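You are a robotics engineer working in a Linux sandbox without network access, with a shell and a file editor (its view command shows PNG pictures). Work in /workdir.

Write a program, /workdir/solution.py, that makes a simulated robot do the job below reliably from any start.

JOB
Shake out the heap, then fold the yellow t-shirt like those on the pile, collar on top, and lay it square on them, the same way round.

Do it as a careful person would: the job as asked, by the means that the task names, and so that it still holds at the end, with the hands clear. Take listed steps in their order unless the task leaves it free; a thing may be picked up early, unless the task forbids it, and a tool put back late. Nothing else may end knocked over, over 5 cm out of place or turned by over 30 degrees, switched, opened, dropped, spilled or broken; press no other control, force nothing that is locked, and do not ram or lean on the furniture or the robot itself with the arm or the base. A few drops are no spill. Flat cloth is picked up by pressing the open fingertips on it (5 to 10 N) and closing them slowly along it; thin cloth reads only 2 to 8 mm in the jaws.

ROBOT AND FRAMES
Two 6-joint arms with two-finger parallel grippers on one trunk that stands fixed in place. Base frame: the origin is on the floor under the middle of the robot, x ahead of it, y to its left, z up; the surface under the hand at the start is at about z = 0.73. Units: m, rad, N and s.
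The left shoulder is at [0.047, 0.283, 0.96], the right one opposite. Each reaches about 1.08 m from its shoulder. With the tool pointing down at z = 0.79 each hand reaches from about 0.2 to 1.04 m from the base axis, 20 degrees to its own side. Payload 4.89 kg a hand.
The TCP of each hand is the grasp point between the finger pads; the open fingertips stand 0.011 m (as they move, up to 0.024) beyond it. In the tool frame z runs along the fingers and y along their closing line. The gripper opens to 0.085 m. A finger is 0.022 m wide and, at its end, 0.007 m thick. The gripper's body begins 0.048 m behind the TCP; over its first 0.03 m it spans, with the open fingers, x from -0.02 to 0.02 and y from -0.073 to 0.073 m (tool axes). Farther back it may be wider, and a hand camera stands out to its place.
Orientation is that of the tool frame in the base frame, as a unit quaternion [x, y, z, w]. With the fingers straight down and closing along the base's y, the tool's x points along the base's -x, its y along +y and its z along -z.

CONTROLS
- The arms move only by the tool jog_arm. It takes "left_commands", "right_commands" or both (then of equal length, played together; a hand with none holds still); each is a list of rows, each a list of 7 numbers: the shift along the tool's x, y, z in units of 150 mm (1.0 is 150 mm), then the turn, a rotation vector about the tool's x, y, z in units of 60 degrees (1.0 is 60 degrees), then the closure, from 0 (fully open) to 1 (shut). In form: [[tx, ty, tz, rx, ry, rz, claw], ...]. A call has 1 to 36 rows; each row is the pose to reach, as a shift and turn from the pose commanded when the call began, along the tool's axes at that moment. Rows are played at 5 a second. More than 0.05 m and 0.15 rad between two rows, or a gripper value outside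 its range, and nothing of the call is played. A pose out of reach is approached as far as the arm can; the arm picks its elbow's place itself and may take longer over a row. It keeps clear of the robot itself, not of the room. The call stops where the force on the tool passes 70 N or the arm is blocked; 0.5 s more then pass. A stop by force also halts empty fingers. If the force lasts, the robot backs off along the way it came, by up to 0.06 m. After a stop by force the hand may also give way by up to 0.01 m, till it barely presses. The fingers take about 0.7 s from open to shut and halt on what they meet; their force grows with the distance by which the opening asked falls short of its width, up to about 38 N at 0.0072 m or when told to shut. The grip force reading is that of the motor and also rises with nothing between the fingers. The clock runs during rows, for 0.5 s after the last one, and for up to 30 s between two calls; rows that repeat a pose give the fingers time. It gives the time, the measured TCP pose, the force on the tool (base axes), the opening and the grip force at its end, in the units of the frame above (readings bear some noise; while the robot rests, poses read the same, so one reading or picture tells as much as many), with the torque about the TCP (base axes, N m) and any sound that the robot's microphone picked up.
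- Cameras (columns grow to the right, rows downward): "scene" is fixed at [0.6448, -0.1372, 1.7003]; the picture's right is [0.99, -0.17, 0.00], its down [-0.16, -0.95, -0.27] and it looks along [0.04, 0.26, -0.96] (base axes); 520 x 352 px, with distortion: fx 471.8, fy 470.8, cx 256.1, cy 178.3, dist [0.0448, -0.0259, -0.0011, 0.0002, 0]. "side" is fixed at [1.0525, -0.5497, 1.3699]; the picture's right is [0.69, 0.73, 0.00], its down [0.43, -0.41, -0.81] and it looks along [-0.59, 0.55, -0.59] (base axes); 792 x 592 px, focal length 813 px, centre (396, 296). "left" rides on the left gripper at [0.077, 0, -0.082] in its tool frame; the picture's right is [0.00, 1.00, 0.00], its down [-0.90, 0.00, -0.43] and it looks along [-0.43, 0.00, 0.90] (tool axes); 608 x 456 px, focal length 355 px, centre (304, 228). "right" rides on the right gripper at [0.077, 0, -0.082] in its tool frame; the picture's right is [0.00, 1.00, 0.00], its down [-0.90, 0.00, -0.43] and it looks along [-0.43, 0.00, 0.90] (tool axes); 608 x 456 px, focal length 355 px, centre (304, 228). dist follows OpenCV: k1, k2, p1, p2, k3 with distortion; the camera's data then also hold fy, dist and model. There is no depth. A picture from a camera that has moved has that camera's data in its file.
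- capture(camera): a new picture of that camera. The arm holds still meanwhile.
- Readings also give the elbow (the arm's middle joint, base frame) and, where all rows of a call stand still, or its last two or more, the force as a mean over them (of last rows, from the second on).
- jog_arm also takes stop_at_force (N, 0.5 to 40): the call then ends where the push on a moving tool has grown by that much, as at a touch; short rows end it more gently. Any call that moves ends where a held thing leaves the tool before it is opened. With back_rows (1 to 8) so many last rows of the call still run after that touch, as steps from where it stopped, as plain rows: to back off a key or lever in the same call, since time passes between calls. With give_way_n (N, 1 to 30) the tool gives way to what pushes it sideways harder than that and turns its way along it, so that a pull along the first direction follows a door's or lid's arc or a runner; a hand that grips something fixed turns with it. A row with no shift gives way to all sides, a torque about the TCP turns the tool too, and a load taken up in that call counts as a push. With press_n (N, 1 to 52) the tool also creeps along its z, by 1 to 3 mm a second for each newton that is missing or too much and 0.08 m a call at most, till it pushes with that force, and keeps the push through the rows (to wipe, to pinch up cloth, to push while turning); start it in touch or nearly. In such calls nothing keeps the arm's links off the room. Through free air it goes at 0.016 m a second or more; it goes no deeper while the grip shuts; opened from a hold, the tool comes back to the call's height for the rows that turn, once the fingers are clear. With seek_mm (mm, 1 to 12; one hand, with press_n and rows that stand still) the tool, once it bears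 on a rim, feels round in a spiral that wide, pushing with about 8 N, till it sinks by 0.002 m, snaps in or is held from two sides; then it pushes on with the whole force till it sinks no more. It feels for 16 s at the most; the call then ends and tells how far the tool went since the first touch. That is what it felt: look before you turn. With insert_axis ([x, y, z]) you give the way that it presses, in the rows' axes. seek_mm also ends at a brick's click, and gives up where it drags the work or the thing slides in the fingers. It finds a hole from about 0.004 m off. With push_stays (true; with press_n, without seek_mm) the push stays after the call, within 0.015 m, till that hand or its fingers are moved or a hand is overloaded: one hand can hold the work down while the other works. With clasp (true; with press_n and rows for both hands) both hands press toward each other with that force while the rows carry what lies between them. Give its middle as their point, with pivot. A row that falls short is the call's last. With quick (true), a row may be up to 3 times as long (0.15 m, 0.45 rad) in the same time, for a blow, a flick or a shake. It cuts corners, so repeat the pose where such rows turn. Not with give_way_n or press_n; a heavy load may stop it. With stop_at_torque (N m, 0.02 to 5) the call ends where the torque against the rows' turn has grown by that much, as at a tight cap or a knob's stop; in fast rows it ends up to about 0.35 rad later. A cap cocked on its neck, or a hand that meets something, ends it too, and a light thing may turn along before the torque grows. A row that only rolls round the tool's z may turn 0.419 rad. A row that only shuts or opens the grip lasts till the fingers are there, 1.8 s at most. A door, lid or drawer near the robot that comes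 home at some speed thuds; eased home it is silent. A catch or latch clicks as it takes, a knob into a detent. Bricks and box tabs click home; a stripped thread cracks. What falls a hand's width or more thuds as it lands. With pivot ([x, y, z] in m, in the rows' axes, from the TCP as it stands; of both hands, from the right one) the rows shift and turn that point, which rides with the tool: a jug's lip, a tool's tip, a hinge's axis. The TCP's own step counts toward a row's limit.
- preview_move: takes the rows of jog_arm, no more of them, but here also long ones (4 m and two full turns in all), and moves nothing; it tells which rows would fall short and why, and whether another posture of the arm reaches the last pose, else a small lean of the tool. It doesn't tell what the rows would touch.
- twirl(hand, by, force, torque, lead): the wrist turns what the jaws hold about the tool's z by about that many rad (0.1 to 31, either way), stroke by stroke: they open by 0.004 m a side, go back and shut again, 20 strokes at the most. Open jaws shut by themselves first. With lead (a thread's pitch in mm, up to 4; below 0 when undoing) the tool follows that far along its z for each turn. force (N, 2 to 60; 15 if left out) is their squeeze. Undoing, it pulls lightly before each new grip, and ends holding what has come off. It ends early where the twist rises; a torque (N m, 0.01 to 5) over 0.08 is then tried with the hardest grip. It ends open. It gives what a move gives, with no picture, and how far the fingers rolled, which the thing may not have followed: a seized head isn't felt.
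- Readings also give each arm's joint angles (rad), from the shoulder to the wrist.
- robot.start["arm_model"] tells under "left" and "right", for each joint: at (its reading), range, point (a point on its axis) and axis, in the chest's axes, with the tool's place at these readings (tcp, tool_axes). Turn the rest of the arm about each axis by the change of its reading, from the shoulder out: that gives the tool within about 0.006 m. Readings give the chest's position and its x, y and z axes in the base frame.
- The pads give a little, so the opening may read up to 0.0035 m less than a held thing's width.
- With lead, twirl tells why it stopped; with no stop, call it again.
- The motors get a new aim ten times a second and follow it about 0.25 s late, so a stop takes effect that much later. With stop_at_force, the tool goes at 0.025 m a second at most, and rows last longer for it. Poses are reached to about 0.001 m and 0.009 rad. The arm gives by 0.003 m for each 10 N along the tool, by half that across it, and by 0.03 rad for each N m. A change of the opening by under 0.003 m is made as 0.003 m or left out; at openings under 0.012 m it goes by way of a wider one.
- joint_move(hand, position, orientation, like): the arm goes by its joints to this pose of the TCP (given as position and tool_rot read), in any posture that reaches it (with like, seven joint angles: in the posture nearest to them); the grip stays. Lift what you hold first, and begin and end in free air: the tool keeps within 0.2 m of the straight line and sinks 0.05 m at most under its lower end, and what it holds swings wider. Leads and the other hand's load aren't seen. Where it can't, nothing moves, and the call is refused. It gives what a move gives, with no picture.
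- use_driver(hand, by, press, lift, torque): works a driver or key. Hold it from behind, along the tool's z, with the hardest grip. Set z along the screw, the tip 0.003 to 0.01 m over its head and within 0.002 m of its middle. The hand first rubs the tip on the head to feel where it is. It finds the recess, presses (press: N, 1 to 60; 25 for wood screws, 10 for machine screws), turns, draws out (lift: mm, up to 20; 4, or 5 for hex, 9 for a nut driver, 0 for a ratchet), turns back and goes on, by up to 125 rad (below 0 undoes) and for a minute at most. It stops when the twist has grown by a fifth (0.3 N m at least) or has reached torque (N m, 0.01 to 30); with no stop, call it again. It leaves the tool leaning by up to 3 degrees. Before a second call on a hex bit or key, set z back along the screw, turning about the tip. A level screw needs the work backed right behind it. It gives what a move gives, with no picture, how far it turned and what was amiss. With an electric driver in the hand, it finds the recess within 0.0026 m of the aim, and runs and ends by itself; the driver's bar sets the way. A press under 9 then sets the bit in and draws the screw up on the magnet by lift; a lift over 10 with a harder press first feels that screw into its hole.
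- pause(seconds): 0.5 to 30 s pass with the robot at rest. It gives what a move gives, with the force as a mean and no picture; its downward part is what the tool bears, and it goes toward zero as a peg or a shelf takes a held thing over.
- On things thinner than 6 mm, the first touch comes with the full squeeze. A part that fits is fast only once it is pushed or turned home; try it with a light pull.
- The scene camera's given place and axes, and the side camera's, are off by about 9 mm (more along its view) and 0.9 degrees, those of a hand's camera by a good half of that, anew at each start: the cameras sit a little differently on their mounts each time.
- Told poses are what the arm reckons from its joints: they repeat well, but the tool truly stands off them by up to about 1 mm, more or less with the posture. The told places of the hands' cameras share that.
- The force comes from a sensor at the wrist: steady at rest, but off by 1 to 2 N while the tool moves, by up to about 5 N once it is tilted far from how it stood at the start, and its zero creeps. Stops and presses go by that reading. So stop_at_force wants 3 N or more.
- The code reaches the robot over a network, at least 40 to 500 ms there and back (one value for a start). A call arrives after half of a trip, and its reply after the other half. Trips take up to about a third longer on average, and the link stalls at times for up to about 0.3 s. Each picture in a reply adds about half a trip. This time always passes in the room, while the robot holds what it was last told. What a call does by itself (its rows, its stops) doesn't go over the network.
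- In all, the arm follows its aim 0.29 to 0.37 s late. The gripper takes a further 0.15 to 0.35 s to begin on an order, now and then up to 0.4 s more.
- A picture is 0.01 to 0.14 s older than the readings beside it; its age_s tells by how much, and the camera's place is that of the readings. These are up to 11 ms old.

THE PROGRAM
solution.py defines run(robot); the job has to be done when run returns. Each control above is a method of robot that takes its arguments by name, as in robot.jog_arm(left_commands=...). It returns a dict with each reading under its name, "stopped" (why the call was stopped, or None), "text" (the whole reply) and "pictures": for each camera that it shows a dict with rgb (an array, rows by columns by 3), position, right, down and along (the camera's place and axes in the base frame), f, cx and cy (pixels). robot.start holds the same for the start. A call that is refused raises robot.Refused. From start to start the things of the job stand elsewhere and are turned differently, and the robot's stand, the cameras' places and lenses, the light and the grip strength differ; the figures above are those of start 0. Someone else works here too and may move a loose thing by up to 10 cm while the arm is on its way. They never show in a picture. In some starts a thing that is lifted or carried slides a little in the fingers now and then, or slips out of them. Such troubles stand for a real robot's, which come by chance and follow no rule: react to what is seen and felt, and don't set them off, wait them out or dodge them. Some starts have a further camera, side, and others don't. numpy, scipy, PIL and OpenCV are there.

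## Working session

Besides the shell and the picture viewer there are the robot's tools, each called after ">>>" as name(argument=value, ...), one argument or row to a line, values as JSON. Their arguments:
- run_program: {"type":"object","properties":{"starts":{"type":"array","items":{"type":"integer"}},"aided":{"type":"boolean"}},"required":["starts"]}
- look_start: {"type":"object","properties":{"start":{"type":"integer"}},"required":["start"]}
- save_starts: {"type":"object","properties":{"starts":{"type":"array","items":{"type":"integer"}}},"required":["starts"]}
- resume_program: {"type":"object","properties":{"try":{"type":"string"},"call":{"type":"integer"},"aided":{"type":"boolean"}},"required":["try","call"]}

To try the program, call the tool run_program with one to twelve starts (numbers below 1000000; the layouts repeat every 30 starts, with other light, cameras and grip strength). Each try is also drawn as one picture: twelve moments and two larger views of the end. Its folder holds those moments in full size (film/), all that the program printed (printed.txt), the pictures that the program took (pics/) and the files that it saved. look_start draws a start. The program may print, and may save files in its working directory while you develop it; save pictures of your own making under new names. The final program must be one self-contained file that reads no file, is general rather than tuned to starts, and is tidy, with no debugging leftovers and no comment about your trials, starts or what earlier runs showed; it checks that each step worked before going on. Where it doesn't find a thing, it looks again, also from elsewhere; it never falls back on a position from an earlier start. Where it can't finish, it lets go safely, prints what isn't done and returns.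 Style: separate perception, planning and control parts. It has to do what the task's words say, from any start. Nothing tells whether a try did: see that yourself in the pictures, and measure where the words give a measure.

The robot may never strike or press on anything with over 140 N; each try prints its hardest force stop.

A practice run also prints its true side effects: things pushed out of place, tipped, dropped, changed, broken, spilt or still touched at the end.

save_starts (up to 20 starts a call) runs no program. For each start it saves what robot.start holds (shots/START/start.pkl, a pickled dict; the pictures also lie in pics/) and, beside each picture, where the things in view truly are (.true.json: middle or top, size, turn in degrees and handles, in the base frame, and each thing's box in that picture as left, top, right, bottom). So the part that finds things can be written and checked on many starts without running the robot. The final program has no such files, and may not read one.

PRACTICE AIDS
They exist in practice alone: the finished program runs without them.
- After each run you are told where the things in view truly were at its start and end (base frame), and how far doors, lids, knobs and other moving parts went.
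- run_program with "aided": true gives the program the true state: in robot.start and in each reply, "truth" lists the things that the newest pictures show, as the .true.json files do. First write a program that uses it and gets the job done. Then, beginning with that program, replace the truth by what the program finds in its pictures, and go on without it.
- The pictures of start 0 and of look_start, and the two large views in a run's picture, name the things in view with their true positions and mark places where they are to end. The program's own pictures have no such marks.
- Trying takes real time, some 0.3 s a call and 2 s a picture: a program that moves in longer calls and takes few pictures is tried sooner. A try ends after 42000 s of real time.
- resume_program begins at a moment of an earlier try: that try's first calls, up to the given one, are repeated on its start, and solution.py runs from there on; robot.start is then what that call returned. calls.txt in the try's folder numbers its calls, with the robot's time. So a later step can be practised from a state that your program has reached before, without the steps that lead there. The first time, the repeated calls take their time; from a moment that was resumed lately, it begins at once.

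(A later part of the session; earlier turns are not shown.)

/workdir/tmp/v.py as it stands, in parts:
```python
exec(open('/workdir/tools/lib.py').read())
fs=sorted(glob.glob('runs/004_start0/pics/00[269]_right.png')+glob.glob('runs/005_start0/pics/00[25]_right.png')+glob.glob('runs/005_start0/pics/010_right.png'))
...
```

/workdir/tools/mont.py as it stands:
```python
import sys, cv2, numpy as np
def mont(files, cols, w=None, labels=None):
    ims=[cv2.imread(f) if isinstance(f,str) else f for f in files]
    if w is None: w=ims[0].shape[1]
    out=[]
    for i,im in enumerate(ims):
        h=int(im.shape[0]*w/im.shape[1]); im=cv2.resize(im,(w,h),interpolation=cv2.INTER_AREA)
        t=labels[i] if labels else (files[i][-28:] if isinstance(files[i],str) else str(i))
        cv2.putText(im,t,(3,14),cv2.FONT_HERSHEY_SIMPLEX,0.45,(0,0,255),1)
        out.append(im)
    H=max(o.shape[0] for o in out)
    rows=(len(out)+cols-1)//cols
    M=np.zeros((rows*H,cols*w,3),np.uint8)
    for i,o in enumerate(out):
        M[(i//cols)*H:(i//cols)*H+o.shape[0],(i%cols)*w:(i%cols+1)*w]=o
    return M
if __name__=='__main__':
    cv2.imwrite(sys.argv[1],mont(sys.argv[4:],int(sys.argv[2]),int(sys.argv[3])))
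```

View /workdir/tmp/a.png

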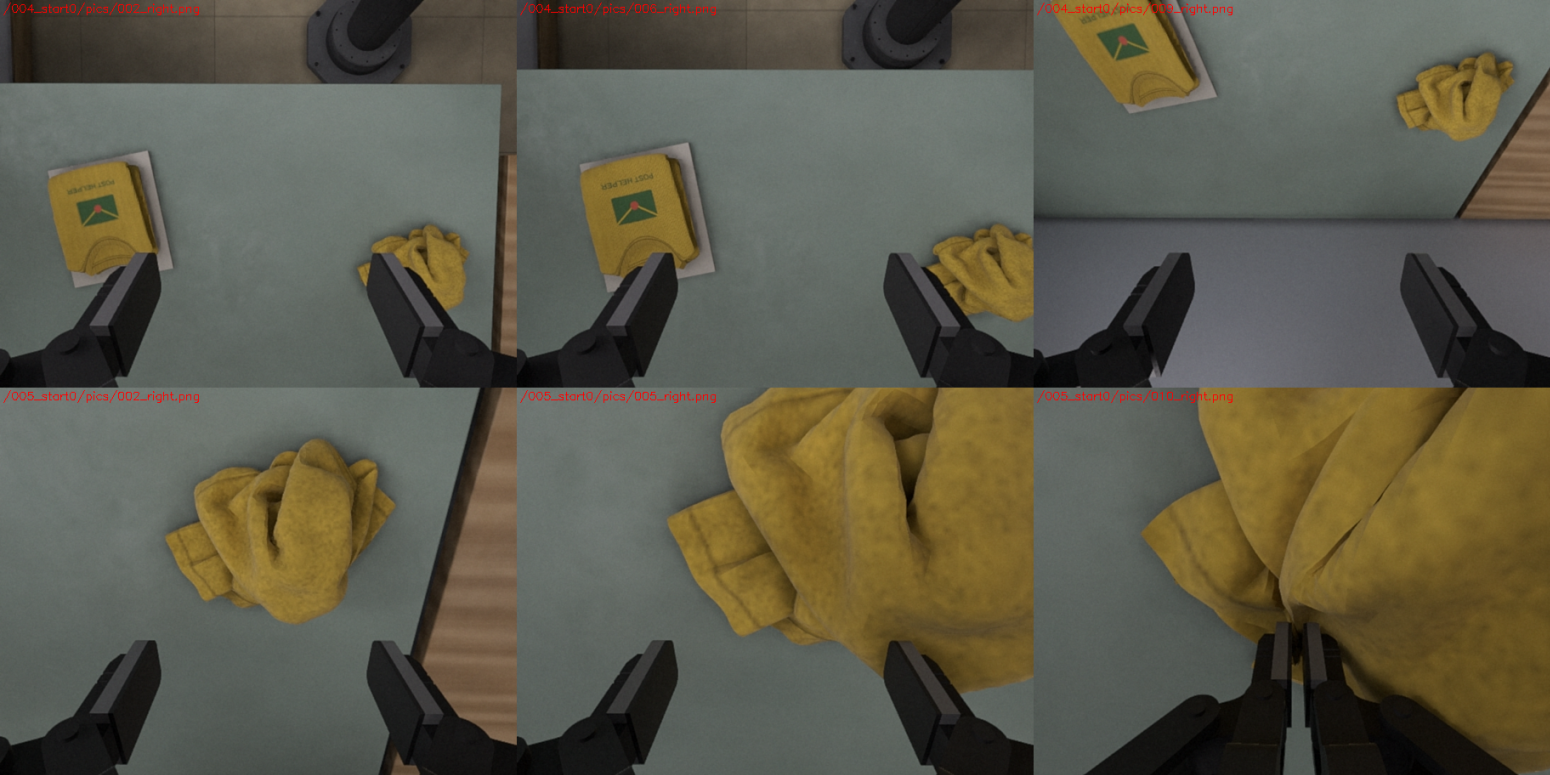

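```bash
cd /workdir; mkdir -p src; cat > src/a_geom.py <<'E'
"""Shakes out a heaped T-shirt, folds it and lays it on the pile of folded ones."""
import itertools
import math

import cv2
import numpy as np
from scipy import ndimage
from scipy.optimize import least_squares
from scipy.spatial.transform import Rotation

SIDES = ("left", "right")
OUTWARD = {"left": 1.0, "right": -1.0}
TABLE = 0.73
WIDE_OPEN = 0.085


class Trouble(Exception):
    """A step cannot be done or did not work."""


# ---------------------------------------------------------------- geometry
#
# A hand's pose is a row of eight numbers: the place of the fingertips (x, y, height of their
# lowest point over the table), yaw, pitch about the closing line, roll, the gap between the
# open fingers, and whether they are shut.

X, Y, H, YAW, PITCH, ROLL, GAP, SHUT = range(8)
FINGERS_DOWN = np.diag([-1.0, 1.0, -1.0])


def vec(*values):
    return np.array(values, float)


def length(v):
    return np.linalg.norm(v, axis=-1)


def unit(v):
    return v / np.maximum(length(v), 1e-9)[..., None]


def heading(v):
    return math.atan2(v[1], v[0])


def direction(angle):
    return vec(math.cos(angle), math.sin(angle))


def left_of(v):
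    return vec(-v[1], v[0])


def wrap(angle):
    return (angle + math.pi) % (2 * math.pi) - math.pi


def pose(xy, height, yaw=0.0, pitch=0.0, roll=0.0, gap=WIDE_OPEN, shut=False):
    return vec(xy[0], xy[1], height, yaw, pitch, roll, gap, shut)


def tip_offset(rot, gap):
    """From the TCP to the place that a pose names."""
    ahead = 0.024 - 0.057 * (1 - np.sqrt(1 - ((gap / 2 - 0.006) / 0.057) ** 2))
    offset = rot[..., 2] * np.asarray(ahead)[..., None]
    offset[..., 2] -= TABLE + 0.011 * abs(rot[..., 2, 0]) + (gap / 2 + 0.007) * abs(rot[..., 2, 1])
    return offset


def frames(poses):
    """TCP positions and tool rotations of poses."""
    angles = poses[..., [YAW, ROLL, PITCH]] * vec(1, 1, -1)
    rot = Rotation.from_euler("ZXY", angles.reshape(-1, 3)).as_matrix() @ FINGERS_DOWN
    rot = rot.reshape(poses.shape[:-1] + (3, 3))
    return poses[..., :3] - tip_offset(rot, poses[..., GAP]), rot


def pose_of(tcp, rot, like):
    """The pose of a measured tool frame, with the grip and the full turns of `like`."""
    yaw, roll, pitch = Rotation.from_matrix(rot @ FINGERS_DOWN).as_euler("ZXY")
    place = tcp + tip_offset(rot, like[GAP])
    return vec(*place, like[YAW] + wrap(yaw - like[YAW]), -pitch, roll, like[GAP], like[SHUT])


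def subdivide(ways, step, turn):
    """Fills in poses so that no hand shifts or turns by more than this between two of them."""
    out = {side: [way[0]] for side, way in ways.items()}
    for i in range(1, len(next(iter(ways.values())))):
        legs = {side: way[i] - way[i - 1] for side, way in ways.items()}
        turns = [length(leg[YAW:GAP]) for leg in legs.values()]
        shifts = [length(leg[:YAW]) for leg in legs.values()]
        count = max(1, math.ceil(max(max(shifts) / step, max(turns) / turn) - 1e-6))
        for side, leg in legs.items():
            for k in range(1, count + 1):
                between = ways[side][i - 1] + leg * k / count
                between[SHUT] = ways[side][i][SHUT]
                out[side].append(between)
    return {side: np.array(way) for side, way in out.items()}

E
cat > src/c_arm.py <<'E'

# ---------------------------------------------------------------- planning: the arms' postures

UPPER_ARM, FOREARM = 0.425, 0.392
LINK_RADII = vec(0.06, 0.045, 0.042, 0.042, 0.043, 0.02, 0.016, 0.022)
ARM_GAP = 0.04


def skeleton(side, poses):
    """The links as line pieces (start, end), and how far the poses stay inside the arm's limits."""
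    tcp, rot = frames(poses)
    x, y, z = rot[..., 0], rot[..., 1], rot[..., 2]
    up = vec(0, 0, 1)
    shoulder = vec(0.06, 0.42 * OUTWARD[side], 0.96)
    hand_joint = tcp - 0.242 * z
    offset = hand_joint - shoulder
    radius = np.maximum(length(offset[..., :2]), 0.135)
    swing = np.arctan2(offset[..., 1], offset[..., 0]) + OUTWARD[side] * np.arcsin(0.134 / radius)
    ahead = np.stack([np.cos(swing), np.sin(swing), 0 * swing], -1)
    left = np.cross(up, ahead)
    inner = -OUTWARD[side] * left
    axis = np.cross(z, left)
    clear_of_singularity = length(axis)
    axis = unit(axis)
    wrist_outer = hand_joint - 0.1 * axis
    wrist = wrist_outer - 0.127 * inner
    out, rise = ((wrist - shoulder) * ahead).sum(-1), wrist[..., 2] - shoulder[2]
    span = np.maximum(np.hypot(out, rise), 1e-6)
    bend = np.clip((UPPER_ARM ** 2 + span ** 2 - FOREARM ** 2) / (2 * UPPER_ARM * span), -1, 1)
    lift = (np.arctan2(rise, out) + np.arccos(bend))[..., None]
    elbow = shoulder + UPPER_ARM * (np.cos(lift) * ahead + np.sin(lift) * up)
    links = [(elbow + 0.16 * inner, elbow), (elbow, wrist), (wrist - 0.02 * inner, wrist_outer),
             (wrist_outer - 0.02 * axis, hand_joint), (hand_joint - 0.025 * z, tcp - 0.085 * z),
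             (tcp - 0.075 * z - 0.055 * y, tcp - 0.075 * z + 0.055 * y),
             (tcp - 0.05 * z, tcp + 0.012 * z),
             (tcp - 0.1 * z + 0.04 * x, tcp - 0.095 * z + 0.08 * x)]
    starts, ends = (np.stack([link[i] for link in links], -2) for i in (0, 1))
    last_joint = np.arctan2((np.cross(-axis, x) * z).sum(-1), (-axis * x).sum(-1))
    last_joint += 2 * math.pi * np.round((swing - poses[..., YAW] - last_joint) / (2 * math.pi))
    over_table = np.minimum(starts[..., 2], ends[..., 2]) - LINK_RADII - TABLE
    limits = [0.805 - span, span - 0.22, radius - 0.2, 0.2 * (2.95 - abs(last_joint)),
              0.2 * (clear_of_singularity - 0.35), np.delete(over_table, 6, -1).min(-1) - 0.004]
    return starts, ends, np.min(limits, 0)


def arm_gap(left, right):
    """The least distance between the two arms' links, less the gap that they are to keep."""
    a, b = left[0][..., :, None, :], right[0][..., None, :, :]
    da, db, r = left[1][..., :, None, :] - a, right[1][..., None, :, :] - b, a - b
    aa, bb, ab = (da * da).sum(-1), (db * db).sum(-1), (da * db).sum(-1)
    ar, br = (da * r).sum(-1), (db * r).sum(-1)
    s = np.clip((ab * br - ar * bb) / np.maximum(aa * bb - ab * ab, 1e-12), 0, 1)
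    t = np.clip((ab * s + br) / bb, 0, 1)
    s = np.clip((ab * t - ar) / aa, 0, 1)
    gaps = length(r + s[..., None] * da - t[..., None] * db) - LINK_RADII[:, None] - LINK_RADII
    return gaps.min((-1, -2)) - ARM_GAP


def leeway(ways):
    """By how much (m) both arms keep inside their limits and clear of each other along these ways."""
    fine = subdivide(ways, 0.05, 0.2)
    left, right = (skeleton(side, fine[side][1:]) for side in SIDES)
    return min(left[2].min(), right[2].min(), arm_gap(left, right).min())


def parked(side, y=0.0):
    """A waiting pose out of the way of work that goes on round this y."""
    out = OUTWARD[side]
    return pose((0.5, out * max(0.3, out * y + 0.5)), 0.28, -out * 0.6, 0.1, gap=0.05)


def plan_travel(now, goals):
    """Ways for both empty hands to their goals: together or, where they would meet, in turn."""
    goals = {**now, **goals}
    rest = {side: parked(side, (now[side][Y] + goals[side][Y]) / 2) for side in SIDES}
    middles = [[]] + [[{**now, side: goals[side]}] for side in SIDES]
    for side, other in (SIDES, SIDES[::-1]):
        middles.append([{side: rest[side], other: goals[other]}])
        middles.append([{**now, side: rest[side]}, {side: rest[side], other: goals[other]}])
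    middles.append([rest])
    options = []
    for middle in middles:
        ways = {side: np.array([stop[side] for stop in [now, *middle, goals]]) for side in SIDES}
        options.append((leeway(ways), ways))
        at_ends = min(leeway({s: w[[i, i]] for s, w in ways.items()}) for i in (0, -1))
        if options[-1][0] >= min(0.0, at_ends - 0.003):
            break
    margin, ways = max(options, key=lambda option: option[0])
    if margin < -0.025:
        raise Trouble("the arms have no clear way")
    return {side: way[1:] for side, way in ways.items()}


PITCHES = np.arange(-0.9, 0.91, 0.15)


def posture_options(side, way):
    """The way with the hand facing either way round, at every pitch; and each pose's price."""
    for half_turns in (-2, -1, 0, 1, 2):
        sign = -1.0 if half_turns % 2 else 1.0
        poses = np.repeat(way[:, None], len(PITCHES), 1)
        poses[..., YAW] += half_turns * math.pi
        poses[..., ROLL] *= sign
        poses[..., PITCH] = PITCHES
        links = skeleton(side, poses)
        if abs(poses[..., YAW]).max() < 4.5 and links[2].max(1).min() > -0.06:
            yield poses, links, (PITCHES - sign * way[:, PITCH, None]) ** 2 + shortfall_price(links[2])


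def shortfall_price(margin):
    return 8 * np.maximum(0.02 - margin, 0) + 200 * np.maximum(-margin, 0)


def cheapest_chain(prices, steps):
    """The cheapest sequence of states, given each one's price and the price of changing."""
    total, links = prices[0], []
    for price in prices[1:]:
        arriving = total[:, None] + steps
        links.append(arriving.argmin(0))
        total = arriving.min(0) + price
    chain = [int(total.argmin())]
    for link in reversed(links):
        chain.append(int(link[chain[-1]]))
    return total.min(), np.array(chain[::-1])


def plan_postures(ways, now):
    """Chooses how each hand faces and pitches along its way; gives the price and the ways."""
    ways = subdivide(ways, 0.08, 0.3)
    count = np.arange(len(next(iter(ways.values()))))
    change = 12 * (PITCHES[:, None] - PITCHES) ** 2
    best = (math.inf, None)
    for options in itertools.product(*(list(posture_options(s, w)) for s, w in ways.items())):
        if len(options) == 1:
            price, chain = cheapest_chain(options[0][2], change)
            chains = [chain]
        else:
            (_, first, first_price), (_, second, second_price) = options
            gaps = arm_gap([part[:, :, None] for part in first], [part[:, None] for part in second])
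            prices = first_price[:, :, None] + second_price[:, None] + shortfall_price(gaps)
            steps = change[:, None, :, None] + change[None, :, None, :]
            price, chain = cheapest_chain(prices.reshape(len(count), -1), steps.reshape(prices[0].size, -1))
            chains = divmod(chain, len(PITCHES))
        chosen = {side: option[0][count, chain] for side, option, chain in zip(ways, options, chains)}
        price += sum(0.1 * abs(way[0, YAW] - now[side][YAW]) for side, way in chosen.items())
        if price < best[0]:
            best = (price, chosen)
    return best

E
cat > src/e_control.py <<'E'

# ---------------------------------------------------------------- control

class Hands:
    """Plays ways of poses on the robot and keeps track of where the hands are."""

    def __init__(self, robot):
        self.robot = robot
        self.reading = robot.start
        self.now = {}
        for side in SIDES:
            holding = self.opening(side) < 0.01
            self.now[side] = self.measured(side, pose((0, 0), 0, gap=0.03 if holding else WIDE_OPEN, shut=holding))

    def opening(self, side):
        return self.reading[side + "_opening"]

    def force(self, side):
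        return vec(*self.reading[side + "_contact_force"])

    def measured(self, side, like):
        rot = Rotation.from_quat(self.reading[side + "_tool_rot"]).as_matrix()
        return pose_of(vec(*self.reading[side + "_position"]), rot, like)

    def commands(self, side, way):
        (start, *tcps), (turned, *rots) = frames(np.array([self.now[side], *way]))
        return [[*map(float, turned.T @ (tcp - start) / 0.15),
                 *map(float, Rotation.from_matrix(turned.T @ rot).as_rotvec() / (math.pi / 3)),
                 float(np.clip(1 - (1 - row[SHUT]) * row[GAP] / WIDE_OPEN, 0, 1))]
                for tcp, rot, row in zip(tcps, rots, way)]

    def play(self, ways, step=0.044, **options):
        """Moves the hands along their ways; tells whether they got to the end."""
        ways = {side: np.array([self.now[side], *way]) for side, way in ways.items()}
        rows = {side: way[1:] for side, way in subdivide(ways, step, 0.13).items()}
        for first in range(0, len(next(iter(rows.values()))), 36):
            part = {side: way[first:first + 36] for side, way in rows.items()}
            commands = {side + "_commands": self.commands(side, way) for side, way in part.items()}
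            self.reading = self.robot.jog_arm(**commands, **options)
            log_move(self, part)
            cut_short = bool(self.reading["stopped"]) or "hand out of reach" in self.reading["text"]
            for side, way in part.items():
                self.now[side] = way[-1].copy()
                actual = self.measured(side, way[-1])
                free = not way[-1, SHUT] and way[-1, H] > 0.09
                if cut_short or (free and length(actual[:YAW] - way[-1, :YAW]) > 0.002):
                    self.now[side] = actual
                if cut_short:
                    self.now[side][SHUT] = self.opening(side) < 0.014
            if cut_short:
                return False
        return True

    def travel(self, goals):
        """Takes the empty hands through free air to these poses."""
        for _ in range(3):
            if self.play(plan_travel(self.now, goals)):
                return
        raise Trouble("an arm does not get where it should")

    def picture(self, camera="right"):
        reply = self.robot.capture(camera=camera)
        log_picture(reply, camera)
        return {**reply["pictures"][camera], "tool": frames(self.measured(camera, self.now[camera]))}

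E
cat > src/dev.py <<'E'

import json, time, pickle, os
IDS = {5654: 0, 6040: 1, 5521: 2, 6331: 3, 6543: 4, 5426: 5, 6374: 6, 6185: 7, 5497: 8, 6056: 9, 6564: 10, 6791: 11, 6858: 12, 5162: 13, 6817: 14, 5617: 15, 6449: 16, 6005: 17, 5604: 18, 5408: 19, 5510: 20, 5704: 21, 5434: 22, 6013: 23, 6452: 24, 5969: 25, 5997: 26, 6542: 27, 4992: 28, 6894: 29}
DEV = dict(calls=0, t=time.time(), truth=None, tag="", pics=0)
def start_id(robot):
    x = robot.start["left_position"][0] * 1e4
    return IDS[min(IDS, key=lambda k: abs(k - x))]
def log(*a):
    with open("log.txt", "a") as f:
        print(*[np.round(v, 4).tolist() if isinstance(v, (np.ndarray, float)) else v for v in a], file=f)
def log_tag(tag):
    DEV["tag"] = tag
def log_move(h, part):
    DEV["calls"] += 1
    r = h.reading
    notes = sorted({l for l in r["text"].split("\n") if not l.startswith(("left_", "right_", "clock", "chest", "left joints", "right joints"))})
    log("#%d t=%.1f %s %d rows %.0fs" % (DEV["calls"], r["clock"], DEV["tag"], len(next(iter(part.values()))), time.time() - DEV["t"]),
        *["%s%s f%s o%.4f" % (s[0], np.round(h.measured(s, w[-1])[:6], 3).tolist(), np.round(h.force(s), 0).tolist(), h.opening(s)) for s, w in part.items()], *notes)
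    DEV["t"] = time.time()
def log_picture(r, cam):
    DEV["calls"] += 1
    DEV["pics"] += 1
    DEV["truth"] = r.get("truth")
    t = [x for x in r.get("truth") or [] if x["name"].startswith("yellow")]
    log("#%d PIC %d %s %s" % (DEV["calls"], DEV["pics"], cam, DEV["tag"]), json.dumps({k: t[0][k] for k in ("own_corners", "neck", "lies_open", "top_z") if k in t[0]}) if t else "")
    with open("pics.jsonl", "a") as f:
        print(json.dumps(dict(call=DEV["calls"], cam=cam, tag=DEV["tag"], truth=r.get("truth"), tcp=r.get(cam + "_position"), rot=r.get(cam + "_tool_rot"))), file=f)
def log_shot(robot, cam):
    try:
        log_picture(robot.capture(camera=cam), cam)
    except robot.Refused:
        pass
def true(name):
    return [x for x in DEV["truth"] if x["name"].startswith(name)]
E
cat > src/x_survey.py <<'E'

def camera_over(xy, height, yaw, pitch=-0.05, ahead=0.2, aside=0.0):
    """A pose from which the hand's camera, this high over the table, has xy so far ahead and to its left."""
    probe = pose((0, 0), 0, yaw, pitch)
    tcp, rot = frames(probe)
    lens = tcp + rot @ vec(0.077, 0, -0.082)
    where = xy - ahead * direction(yaw) - aside * left_of(direction(yaw))
    return pose(where - lens[:2], TABLE + height - lens[2], yaw, pitch)

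def run(robot):
    h = Hands(robot)
    log_tag("A")
    h.travel({"right": pose((0.5, -0.55), 0.5, 0, -0.05), "left": parked("left", 0.1)})
    h.picture()
    pile = vec(*true("folded")[0]["centre"][:2])
    for k, (height, yaw, ahead, aside) in enumerate([(0.42, -1.3, 0.1, 0.0), (0.3, 0, 0.02, 0.0), (0.5, 0.0, 0.14, -0.27), (0.45, 1.57, 0.0, 0.12)]):
        log_tag("C%d" % k)
        h.travel({"right": camera_over(pile, height, yaw, -0.05, ahead, aside)})
        h.picture()
    log_tag("B")
    h.travel({"right": pose((0.5, -0.08), 0.5, 0, -0.05)})
    h.picture()
    heap = vec(*true("yellow")[0]["centre"][:2])
    for k, (height, yaw, pitch, ahead, aside) in enumerate([(0.42, 0.4, -0.05, 0.07, 0.1), (0.40, 0.4, -0.05, 0.06, -0.03)]):
        log_tag("H%d" % k)
        goal = camera_over(heap, height, yaw, pitch, ahead, aside)
        while skeleton("right", goal)[2] < 0:
            goal[:2] += 0.01 * unit(vec(0.06, -0.42) - goal[:2])
        h.travel({"right": goal, "left": parked("left", heap[1])})
        h.picture()
E
cat src/a_geom.py src/dev.py src/c_arm.py src/e_control.py src/x_survey.py > solution.py
cat > tools/fake.py <<'E'
"""Kinematic stand-in for the robot, to catch crashes and reach problems before a slow run."""
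import sys, pickle, json, glob, copy, numpy as np, math, os
from scipy.spatial.transform import Rotation as Rot
class Refused(Exception): pass
class Fake:
    Refused=Refused
    def __init__(s,i,truth=None,picture=None):
        s.start=pickle.load(open(f'/workdir/shots/{i}/start.pkl','rb'))
        th={}
        for f in glob.glob(f'/workdir/shots/{i}/pics/*.true.json'):
            for t in json.load(open(f))['things']: th[t['name']+str(t['centre'][2])]=t
        gun=[x for x in th.values() if 'tape' in x['name']][0]['centre']; s.x0,s.y0=gun[0]-.35,gun[1]-.3
        if not any(k.startswith('folded') for k in th): th['f']=dict(name='folded',centre=[s.x0+.25,s.y0-.8,.769],yaw=-90)
        s.start['truth']=list(th.values()); s.st=copy.copy(s.start); s.truth=truth; s.picture=picture; s.n=0
    def jog_arm(s,left_commands=None,right_commands=None,quick=False,**kw):
        st=copy.copy(s.st)
        if left_commands and right_commands: assert len(left_commands)==len(right_commands)
        for side,rows in (('left',left_commands),('right',right_commands)):
            if not rows: continue
            assert 1<=len(rows)<=36
            p0=np.array(st[side+'_position']);R0=Rot.from_quat(st[side+'_tool_rot']).as_matrix();pp,RR=p0,R0
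            for r in rows:
                p=p0+R0@np.array(r[:3])*0.15;R=R0@Rot.from_rotvec(np.array(r[3:6])*math.pi/3).as_matrix()
                k=3 if quick else 1
                if np.linalg.norm(p-pp)>0.05*k+1e-6 or Rot.from_matrix(RR.T@R).magnitude()>0.15*k+1e-6 or not 0<=r[6]<=1: raise Refused('step %.3f %.3f'%(np.linalg.norm(p-pp),Rot.from_matrix(RR.T@R).magnitude()))
                pp,RR=p,R
            st[side+'_position']=pp.tolist();st[side+'_tool_rot']=Rot.from_matrix(RR).as_quat().tolist();st[side+'_opening']=max(0.004,0.085*(1-r[6]));n=len(rows)
        st['clock']+=n*0.2+0.7; st['text']=''; st['stopped']=None; s.st=st; s.n+=1
        return st
    def capture(s,camera):
        st=copy.copy(s.st); s.n+=1
        if s.truth: st['truth']=s.truth(s)
        if s.picture: st['pictures']={camera:s.picture(s,camera)}
        return st
E
cat > tmp/t.py <<'E'
import sys,os; sys.path.insert(0,'/workdir/tools'); from fake import *
os.chdir('/workdir/tmp'); exec(open('/workdir/solution.py').read())
for i in range(30):
    f=Fake(i)
    try: run(f); print(i,round(f.st['clock']),end='; ')
    except Exception as e: print(i,DEV['tag'],repr(e))
E
python3 tmp/t.py
```

```text
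0 21; 1 21; 2 23; 3 21; 4 21; 5 23; 6 21; 7 22; 8 21; 9 21; 10 21; 11 21; 12 21; 13 20; 14 20; 15 20; 16 23; 17 21; 18 23; 19 21; 20 21; 21 21; 22 21; 23 21; 24 20; 25 21; 26 21; 27 20; 28 21; 29 21; 
```

>>> run_program(
  starts=[0,1,2,3,4,5,6,7,8,9,10,11],
  aided=true,
)

```text
start 0: the program crashed; ended at 4 s after 2 calls; force stops 0; side effects: none; picture: runs/008_start0/film.png
truly, at the start (base frame, m): yellow t-shirt middle [0.791, -0.098, 0.762], its own corners (two of the hem, then the upper outer ends) [[0.716, -0.073, 0.731], [0.786, -0.092, 0.731], [0.801, -0.208, 0.731], [0.769, -0.006, 0.731]], the middle of its top edge [0.861, -0.15, 0.735], 20% lying open; red tape gun middle [0.756, 0.374, 0.759], turned 10.0 degrees
truly, at the end (base frame, m): yellow t-shirt middle [0.791, -0.098, 0.762], its own corners (two of the hem, then the upper outer ends) [[0.716, -0.073, 0.731], [0.786, -0.092, 0.731], [0.801, -0.208, 0.731], [0.769, -0.006, 0.731]], the middle of its top edge [0.861, -0.15, 0.735], 20% lying open; red tape gun middle [0.756, 0.374, 0.759], turned 10.0 degrees
Traceback (most recent call last):
  File "solution.py", line 363, in run
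    pile = vec(*true("folded")[0]["centre"][:2])
                ~~~~~~~~~~~~~~^^^
IndexError: list index out of range

start 1: the program crashed; ended at 3 s after 2 calls; force stops 0; side effects: none; picture: runs/008_start1/film.png
truly, at the start (base frame, m): yellow t-shirt middle [0.728, -0.103, 0.762], its own corners (two of the hem, then the upper outer ends) [[0.65, -0.089, 0.731], [0.723, -0.098, 0.731], [0.752, -0.211, 0.731], [0.693, -0.016, 0.731]], the middle of its top edge [0.804, -0.145, 0.735], 20% lying open; red tape gun middle [0.656, 0.374, 0.759], turned 10.0 degrees
truly, at the end (base frame, m): yellow t-shirt middle [0.728, -0.103, 0.762], its own corners (two of the hem, then the upper outer ends) [[0.65, -0.089, 0.731], [0.723, -0.098, 0.731], [0.752, -0.211, 0.731], [0.693, -0.016, 0.731]], the middle of its top edge [0.804, -0.145, 0.735], 20% lying open; red tape gun middle [0.656, 0.374, 0.759], turned 10.0 degrees
Traceback (most recent call last):
  File "solution.py", line 363, in run
    pile = vec(*true("folded")[0]["centre"][:2])
                ~~~~~~~~~~~~~~^^^
IndexError: list index out of range

start 2: the program crashed; ended at 3 s after 2 calls; force stops 0; side effects: none; picture: runs/008_start2/film.png
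truly, at the start (base frame, m): yellow t-shirt middle [0.856, -0.179, 0.762], its own corners (two of the hem, then the upper outer ends) [[0.778, -0.191, 0.731], [0.849, -0.176, 0.731], [0.915, -0.273, 0.731], [0.794, -0.108, 0.731]], the middle of its top edge [0.942, -0.193, 0.735], 20% lying open; red tape gun middle [0.806, 0.274, 0.759], turned 10.0 degrees
truly, at the end (base frame, m): yellow t-shirt middle [0.856, -0.179, 0.762], its own corners (two of the hem, then the upper outer ends) [[0.778, -0.191, 0.731], [0.849, -0.176, 0.731], [0.915, -0.273, 0.731], [0.794, -0.108, 0.731]], the middle of its top edge [0.942, -0.193, 0.735], 20% lying open
Traceback (most recent call last):
  File "solution.py", line 363, in run
    pile = vec(*true("folded")[0]["centre"][:2])
                ~~~~~~~~~~~~~~^^^
IndexError: list index out of range

start 3: the program crashed; ended at 3 s after 2 calls; force stops 0; side effects: none; picture: runs/008_start3/film.png
truly, at the start (base frame, m): yellow t-shirt middle [0.778, -0.007, 0.762], its own corners (two of the hem, then the upper outer ends) [[0.699, -0.001, 0.731], [0.772, -0.003, 0.731], [0.814, -0.112, 0.731], [0.735, 0.077, 0.731]], the middle of its top edge [0.858, -0.041, 0.735], 21% lying open; red tape gun middle [0.756, 0.474, 0.759], turned 10.0 degrees
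truly, at the end (base frame, m): yellow t-shirt middle [0.778, -0.007, 0.762], its own corners (two of the hem, then the upper outer ends) [[0.699, -0.001, 0.731], [0.772, -0.003, 0.731], [0.814, -0.112, 0.731], [0.735, 0.077, 0.731]], the middle of its top edge [0.858, -0.041, 0.735], 21% lying open; red tape gun middle [0.756, 0.474, 0.759], turned 10.0 degrees
Traceback (most recent call last):
  File "solution.py", line 363, in run
    pile = vec(*true("folded")[0]["centre"][:2])
                ~~~~~~~~~~~~~~^^^
IndexError: list index out of range

start 4: the program crashed; ended at 3 s after 2 calls; force stops 0; side effects: none; picture: runs/008_start4/film.png
truly, at the start (base frame, m): yellow t-shirt middle [0.733, -0.035, 0.762], its own corners (two of the hem, then the upper outer ends) [[0.654, -0.03, 0.731], [0.727, -0.03, 0.731], [0.771, -0.139, 0.731], [0.688, 0.048, 0.731]], the middle of its top edge [0.814, -0.067, 0.735], 21% lying open; red tape gun middle [0.756, 0.424, 0.759], turned 10.0 degrees; folded yellow t-shirt middle [0.624, -0.648, 0.769], turned -71.0 degrees; folded yellow t-shirt middle [0.628, -0.641, 0.748], turned -74.0 degrees; pile board middle [0.628, -0.642, 0.734], turned -72.0 degrees
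truly, at the end (base frame, m): yellow t-shirt middle [0.733, -0.035, 0.762], its own corners (two of the hem, then the upper outer ends) [[0.654, -0.03, 0.731], [0.727, -0.03, 0.731], [0.771, -0.139, 0.731], [0.688, 0.048, 0.731]], the middle of its top edge [0.814, -0.067, 0.735], 21% lying open; red tape gun middle [0.756, 0.424, 0.759], turned 10.0 degrees
Traceback (most recent call last):
  File "solution.py", line 363, in run
    pile = vec(*true("folded")[0]["centre"][:2])
                ~~~~~~~~~~~~~~^^^
IndexError: list index out of range

start 5: the program crashed; ended at 4 s after 2 calls; force stops 0; side effects: none; picture: runs/008_start5/film.png
truly, at the start (base frame, m): yellow t-shirt middle [0.833, -0.199, 0.762], its own corners (two of the hem, then the upper outer ends) [[0.755, -0.213, 0.731], [0.826, -0.196, 0.731], [0.893, -0.292, 0.731], [0.77, -0.129, 0.731]], the middle of its top edge [0.919, -0.212, 0.735], 21% lying open; red tape gun middle [0.806, 0.274, 0.759], turned 10.0 degrees
truly, at the end (base frame, m): yellow t-shirt middle [0.833, -0.199, 0.762], its own corners (two of the hem, then the upper outer ends) [[0.755, -0.213, 0.731], [0.826, -0.196, 0.731], [0.893, -0.292, 0.731], [0.77, -0.129, 0.731]], the middle of its top edge [0.919, -0.212, 0.735], 21% lying open
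Traceback (most recent call last):
  File "solution.py", line 363, in run
    pile = vec(*true("folded")[0]["centre"][:2])
                ~~~~~~~~~~~~~~^^^
IndexError: list index out of range

start 6: the program crashed; ended at 3 s after 2 calls; force stops 0; side effects: none; picture: runs/008_start6/film.png
truly, at the start (base frame, m): yellow t-shirt middle [0.691, -0.089, 0.762], its own corners (two of the hem, then the upper outer ends) [[0.613, -0.102, 0.731], [0.684, -0.086, 0.731], [0.75, -0.183, 0.731], [0.629, -0.018, 0.731]], the middle of its top edge [0.776, -0.104, 0.735], 21% lying open; red tape gun middle [0.606, 0.374, 0.759], turned 10.0 degrees; folded yellow t-shirt middle [0.522, -0.766, 0.769], turned -115.0 degrees
truly, at the end (base frame, m): yellow t-shirt middle [0.691, -0.089, 0.762], its own corners (two of the hem, then the upper outer ends) [[0.613, -0.102, 0.731], [0.684, -0.086, 0.731], [0.75, -0.183, 0.731], [0.629, -0.018, 0.731]], the middle of its top edge [0.776, -0.104, 0.735], 21% lying open; red tape gun middle [0.606, 0.374, 0.759], turned 10.0 degrees
Traceback (most recent call last):
  File "solution.py", line 363, in run
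    pile = vec(*true("folded")[0]["centre"][:2])
                ~~~~~~~~~~~~~~^^^
IndexError: list index out of range

start 7: the program crashed; ended at 5 s after 2 calls; force stops 0; side effects: none; picture: runs/008_start7/film.png
truly, at the start (base frame, m): yellow t-shirt middle [0.754, 0.187, 0.762], its own corners (two of the hem, then the upper outer ends) [[0.676, 0.172, 0.731], [0.746, 0.19, 0.731], [0.816, 0.096, 0.731], [0.689, 0.256, 0.731]], the middle of its top edge [0.84, 0.176, 0.735], 20% lying open; red tape gun middle [0.706, 0.674, 0.759], turned 10.0 degrees
truly, at the end (base frame, m): yellow t-shirt middle [0.754, 0.187, 0.762], its own corners (two of the hem, then the upper outer ends) [[0.676, 0.172, 0.731], [0.746, 0.19, 0.731], [0.816, 0.096, 0.731], [0.689, 0.256, 0.731]], the middle of its top edge [0.84, 0.176, 0.735], 20% lying open; red tape gun middle [0.706, 0.674, 0.759], turned 10.0 degrees
Traceback (most recent call last):
  File "solution.py", line 363, in run
    pile = vec(*true("folded")[0]["centre"][:2])
                ~~~~~~~~~~~~~~^^^
IndexError: list index out of range

start 8: the program crashed; ended at 3 s after 2 calls; force stops 0; side effects: none; picture: runs/008_start8/film.png
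truly, at the start (base frame, m): yellow t-shirt middle [0.763, 0.068, 0.762], its own corners (two of the hem, then the upper outer ends) [[0.685, 0.077, 0.731], [0.757, 0.073, 0.731], [0.796, -0.038, 0.731], [0.722, 0.153, 0.731]], the middle of its top edge [0.842, 0.032, 0.735], 20% lying open; red tape gun middle [0.706, 0.524, 0.759], turned 10.0 degrees
truly, at the end (base frame, m): yellow t-shirt middle [0.763, 0.068, 0.762], its own corners (two of the hem, then the upper outer ends) [[0.685, 0.077, 0.731], [0.757, 0.073, 0.731], [0.796, -0.038, 0.731], [0.722, 0.153, 0.731]], the middle of its top edge [0.842, 0.032, 0.735], 20% lying open; red tape gun middle [0.706, 0.524, 0.759], turned 10.0 degrees
Traceback (most recent call last):
  File "solution.py", line 363, in run
    pile = vec(*true("folded")[0]["centre"][:2])
                ~~~~~~~~~~~~~~^^^
IndexError: list index out of range

start 9: the program crashed; ended at 3 s after 2 calls; force stops 0; side effects: none; picture: runs/008_start9/film.png
truly, at the start (base frame, m): yellow t-shirt middle [0.718, -0.11, 0.762], its own corners (two of the hem, then the upper outer ends) [[0.639, -0.111, 0.731], [0.712, -0.106, 0.731], [0.763, -0.211, 0.731], [0.667, -0.03, 0.731]], the middle of its top edge [0.801, -0.136, 0.735], 21% lying open; red tape gun middle [0.656, 0.374, 0.759], turned 10.0 degrees; folded yellow t-shirt middle [0.478, -0.686, 0.769], turned -75.0 degrees
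truly, at the end (base frame, m): yellow t-shirt middle [0.718, -0.11, 0.762], its own corners (two of the hem, then the upper outer ends) [[0.639, -0.111, 0.731], [0.712, -0.106, 0.731], [0.763, -0.211, 0.731], [0.667, -0.03, 0.731]], the middle of its top edge [0.801, -0.136, 0.735], 21% lying open; red tape gun middle [0.656, 0.374, 0.759], turned 10.0 degrees
Traceback (most recent call last):
  File "solution.py", line 363, in run
    pile = vec(*true("folded")[0]["centre"][:2])
                ~~~~~~~~~~~~~~^^^
IndexError: list index out of range

start 10: the program crashed; ended at 3 s after 2 calls; force stops 0; side effects: none; picture: runs/008_start10/film.png
truly, at the start (base frame, m): yellow t-shirt middle [0.787, -0.049, 0.762], its own corners (two of the hem, then the upper outer ends) [[0.709, -0.036, 0.731], [0.781, -0.043, 0.731], [0.814, -0.156, 0.731], [0.75, 0.038, 0.731]], the middle of its top edge [0.864, -0.089, 0.735], 21% lying open; red tape gun middle [0.756, 0.424, 0.759], turned 10.0 degrees; folded yellow t-shirt middle [0.605, -0.593, 0.769], turned -70.0 degrees; folded yellow t-shirt middle [0.608, -0.585, 0.748], turned -72.0 degrees; pile board middle [0.608, -0.587, 0.734], turned -71.0 degrees
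truly, at the end (base frame, m): yellow t-shirt middle [0.787, -0.049, 0.762], its own corners (two of the hem, then the upper outer ends) [[0.709, -0.036, 0.731], [0.781, -0.043, 0.731], [0.814, -0.156, 0.731], [0.75, 0.038, 0.731]], the middle of its top edge [0.864, -0.089, 0.735], 21% lying open; red tape gun middle [0.756, 0.424, 0.759], turned 10.0 degrees
Traceback (most recent call last):
  File "solution.py", line 363, in run
    pile = vec(*true("folded")[0]["centre"][:2])
                ~~~~~~~~~~~~~~^^^
IndexError: list index out of range

start 11: the program crashed; ended at 3 s after 2 calls; force stops 0; side effects: none; picture: runs/008_start11/film.png
truly, at the start (base frame, m): yellow t-shirt middle [0.768, -0.058, 0.762], its own corners (two of the hem, then the upper outer ends) [[0.694, -0.084, 0.731], [0.761, -0.056, 0.731], [0.843, -0.139, 0.731], [0.694, 0.001, 0.731]], the middle of its top edge [0.855, -0.057, 0.735], 20% lying open; red tape gun middle [0.756, 0.424, 0.759], turned 10.0 degrees
truly, at the end (base frame, m): yellow t-shirt middle [0.768, -0.058, 0.762], its own corners (two of the hem, then the upper outer ends) [[0.694, -0.084, 0.731], [0.761, -0.056, 0.731], [0.843, -0.139, 0.731], [0.694, 0.001, 0.731]], the middle of its top edge [0.855, -0.057, 0.735], 20% lying open; red tape gun middle [0.756, 0.424, 0.759], turned 10.0 degrees
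Traceback (most recent call last):
  File "solution.py", line 363, in run
    pile = vec(*true("folded")[0]["centre"][:2])
                ~~~~~~~~~~~~~~^^^
IndexError: list index out of range
```

```bash
cd /workdir; cut -c1-600 runs/008_start0/pics.jsonl runs/008_start4/pics.jsonl; cat runs/008_start0/log.txt; python3 tools/mont.py tmp/a.png 4 380 runs/008_start*/pics/002_right.png
```

```text
{"call": 2, "cam": "right", "tag": "A", "truth": [{"name": "yellow t-shirt", "centre": [0.791, -0.098, 0.762], "corners": [[0.717, -0.013, 0.733], [0.792, -0.225, 0.738], [0.867, -0.175, 0.732], [0.762, 0.02, 0.733]], "top_z": 0.841, "own_corners": [[0.716, -0.073, 0.731], [0.786, -0.092, 0.731], [0.801, -0.208, 0.731], [0.769, -0.006, 0.731]], "lies_open": 0.2, "neck": [0.861, -0.15, 0.735]}, {"name": "red tape gun", "centre": [0.756, 0.374, 0.759], "size": [0.307, 0.125, 0.058], "yaw": 10.0, "tilt": 0, "foot_top_z": [0.73, 0.788], "handles": [[0.667, 0.341, 0.759]]}], "tcp": null, "rot": nul
{"call": 2, "cam": "right", "tag": "A", "truth": [{"name": "yellow t-shirt", "centre": [0.733, -0.035, 0.762], "corners": [[0.639, 0.028, 0.733], [0.767, -0.158, 0.738], [0.826, -0.09, 0.732], [0.674, 0.072, 0.733]], "top_z": 0.841, "own_corners": [[0.654, -0.03, 0.731], [0.727, -0.03, 0.731], [0.771, -0.139, 0.731], [0.688, 0.048, 0.731]], "lies_open": 0.21, "neck": [0.814, -0.067, 0.735]}, {"name": "red tape gun", "centre": [0.756, 0.424, 0.759], "size": [0.307, 0.125, 0.058], "yaw": 10.0, "tilt": 0, "foot_top_z": [0.73, 0.788], "handles": [[0.667, 0.391, 0.759]]}], "tcp": null, "rot": null}
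#1 t=2.7 A 9 rows 7s l[0.5, 0.6, 0.28, -0.6, 0.102, -0.004] f[-1.0, 0.0, -0.0] o0.0497 r[0.5, -0.55, 0.499, 0.002, -0.046, 0.008] f[1.0, -0.0, 0.0] o0.0853
#2 PIC 1 right A {"own_corners": [[0.716, -0.073, 0.731], [0.786, -0.092, 0.731], [0.801, -0.208, 0.731], [0.769, -0.006, 0.731]], "neck": [0.861, -0.15, 0.735], "lies_open": 0.2, "top_z": 0.841}
```

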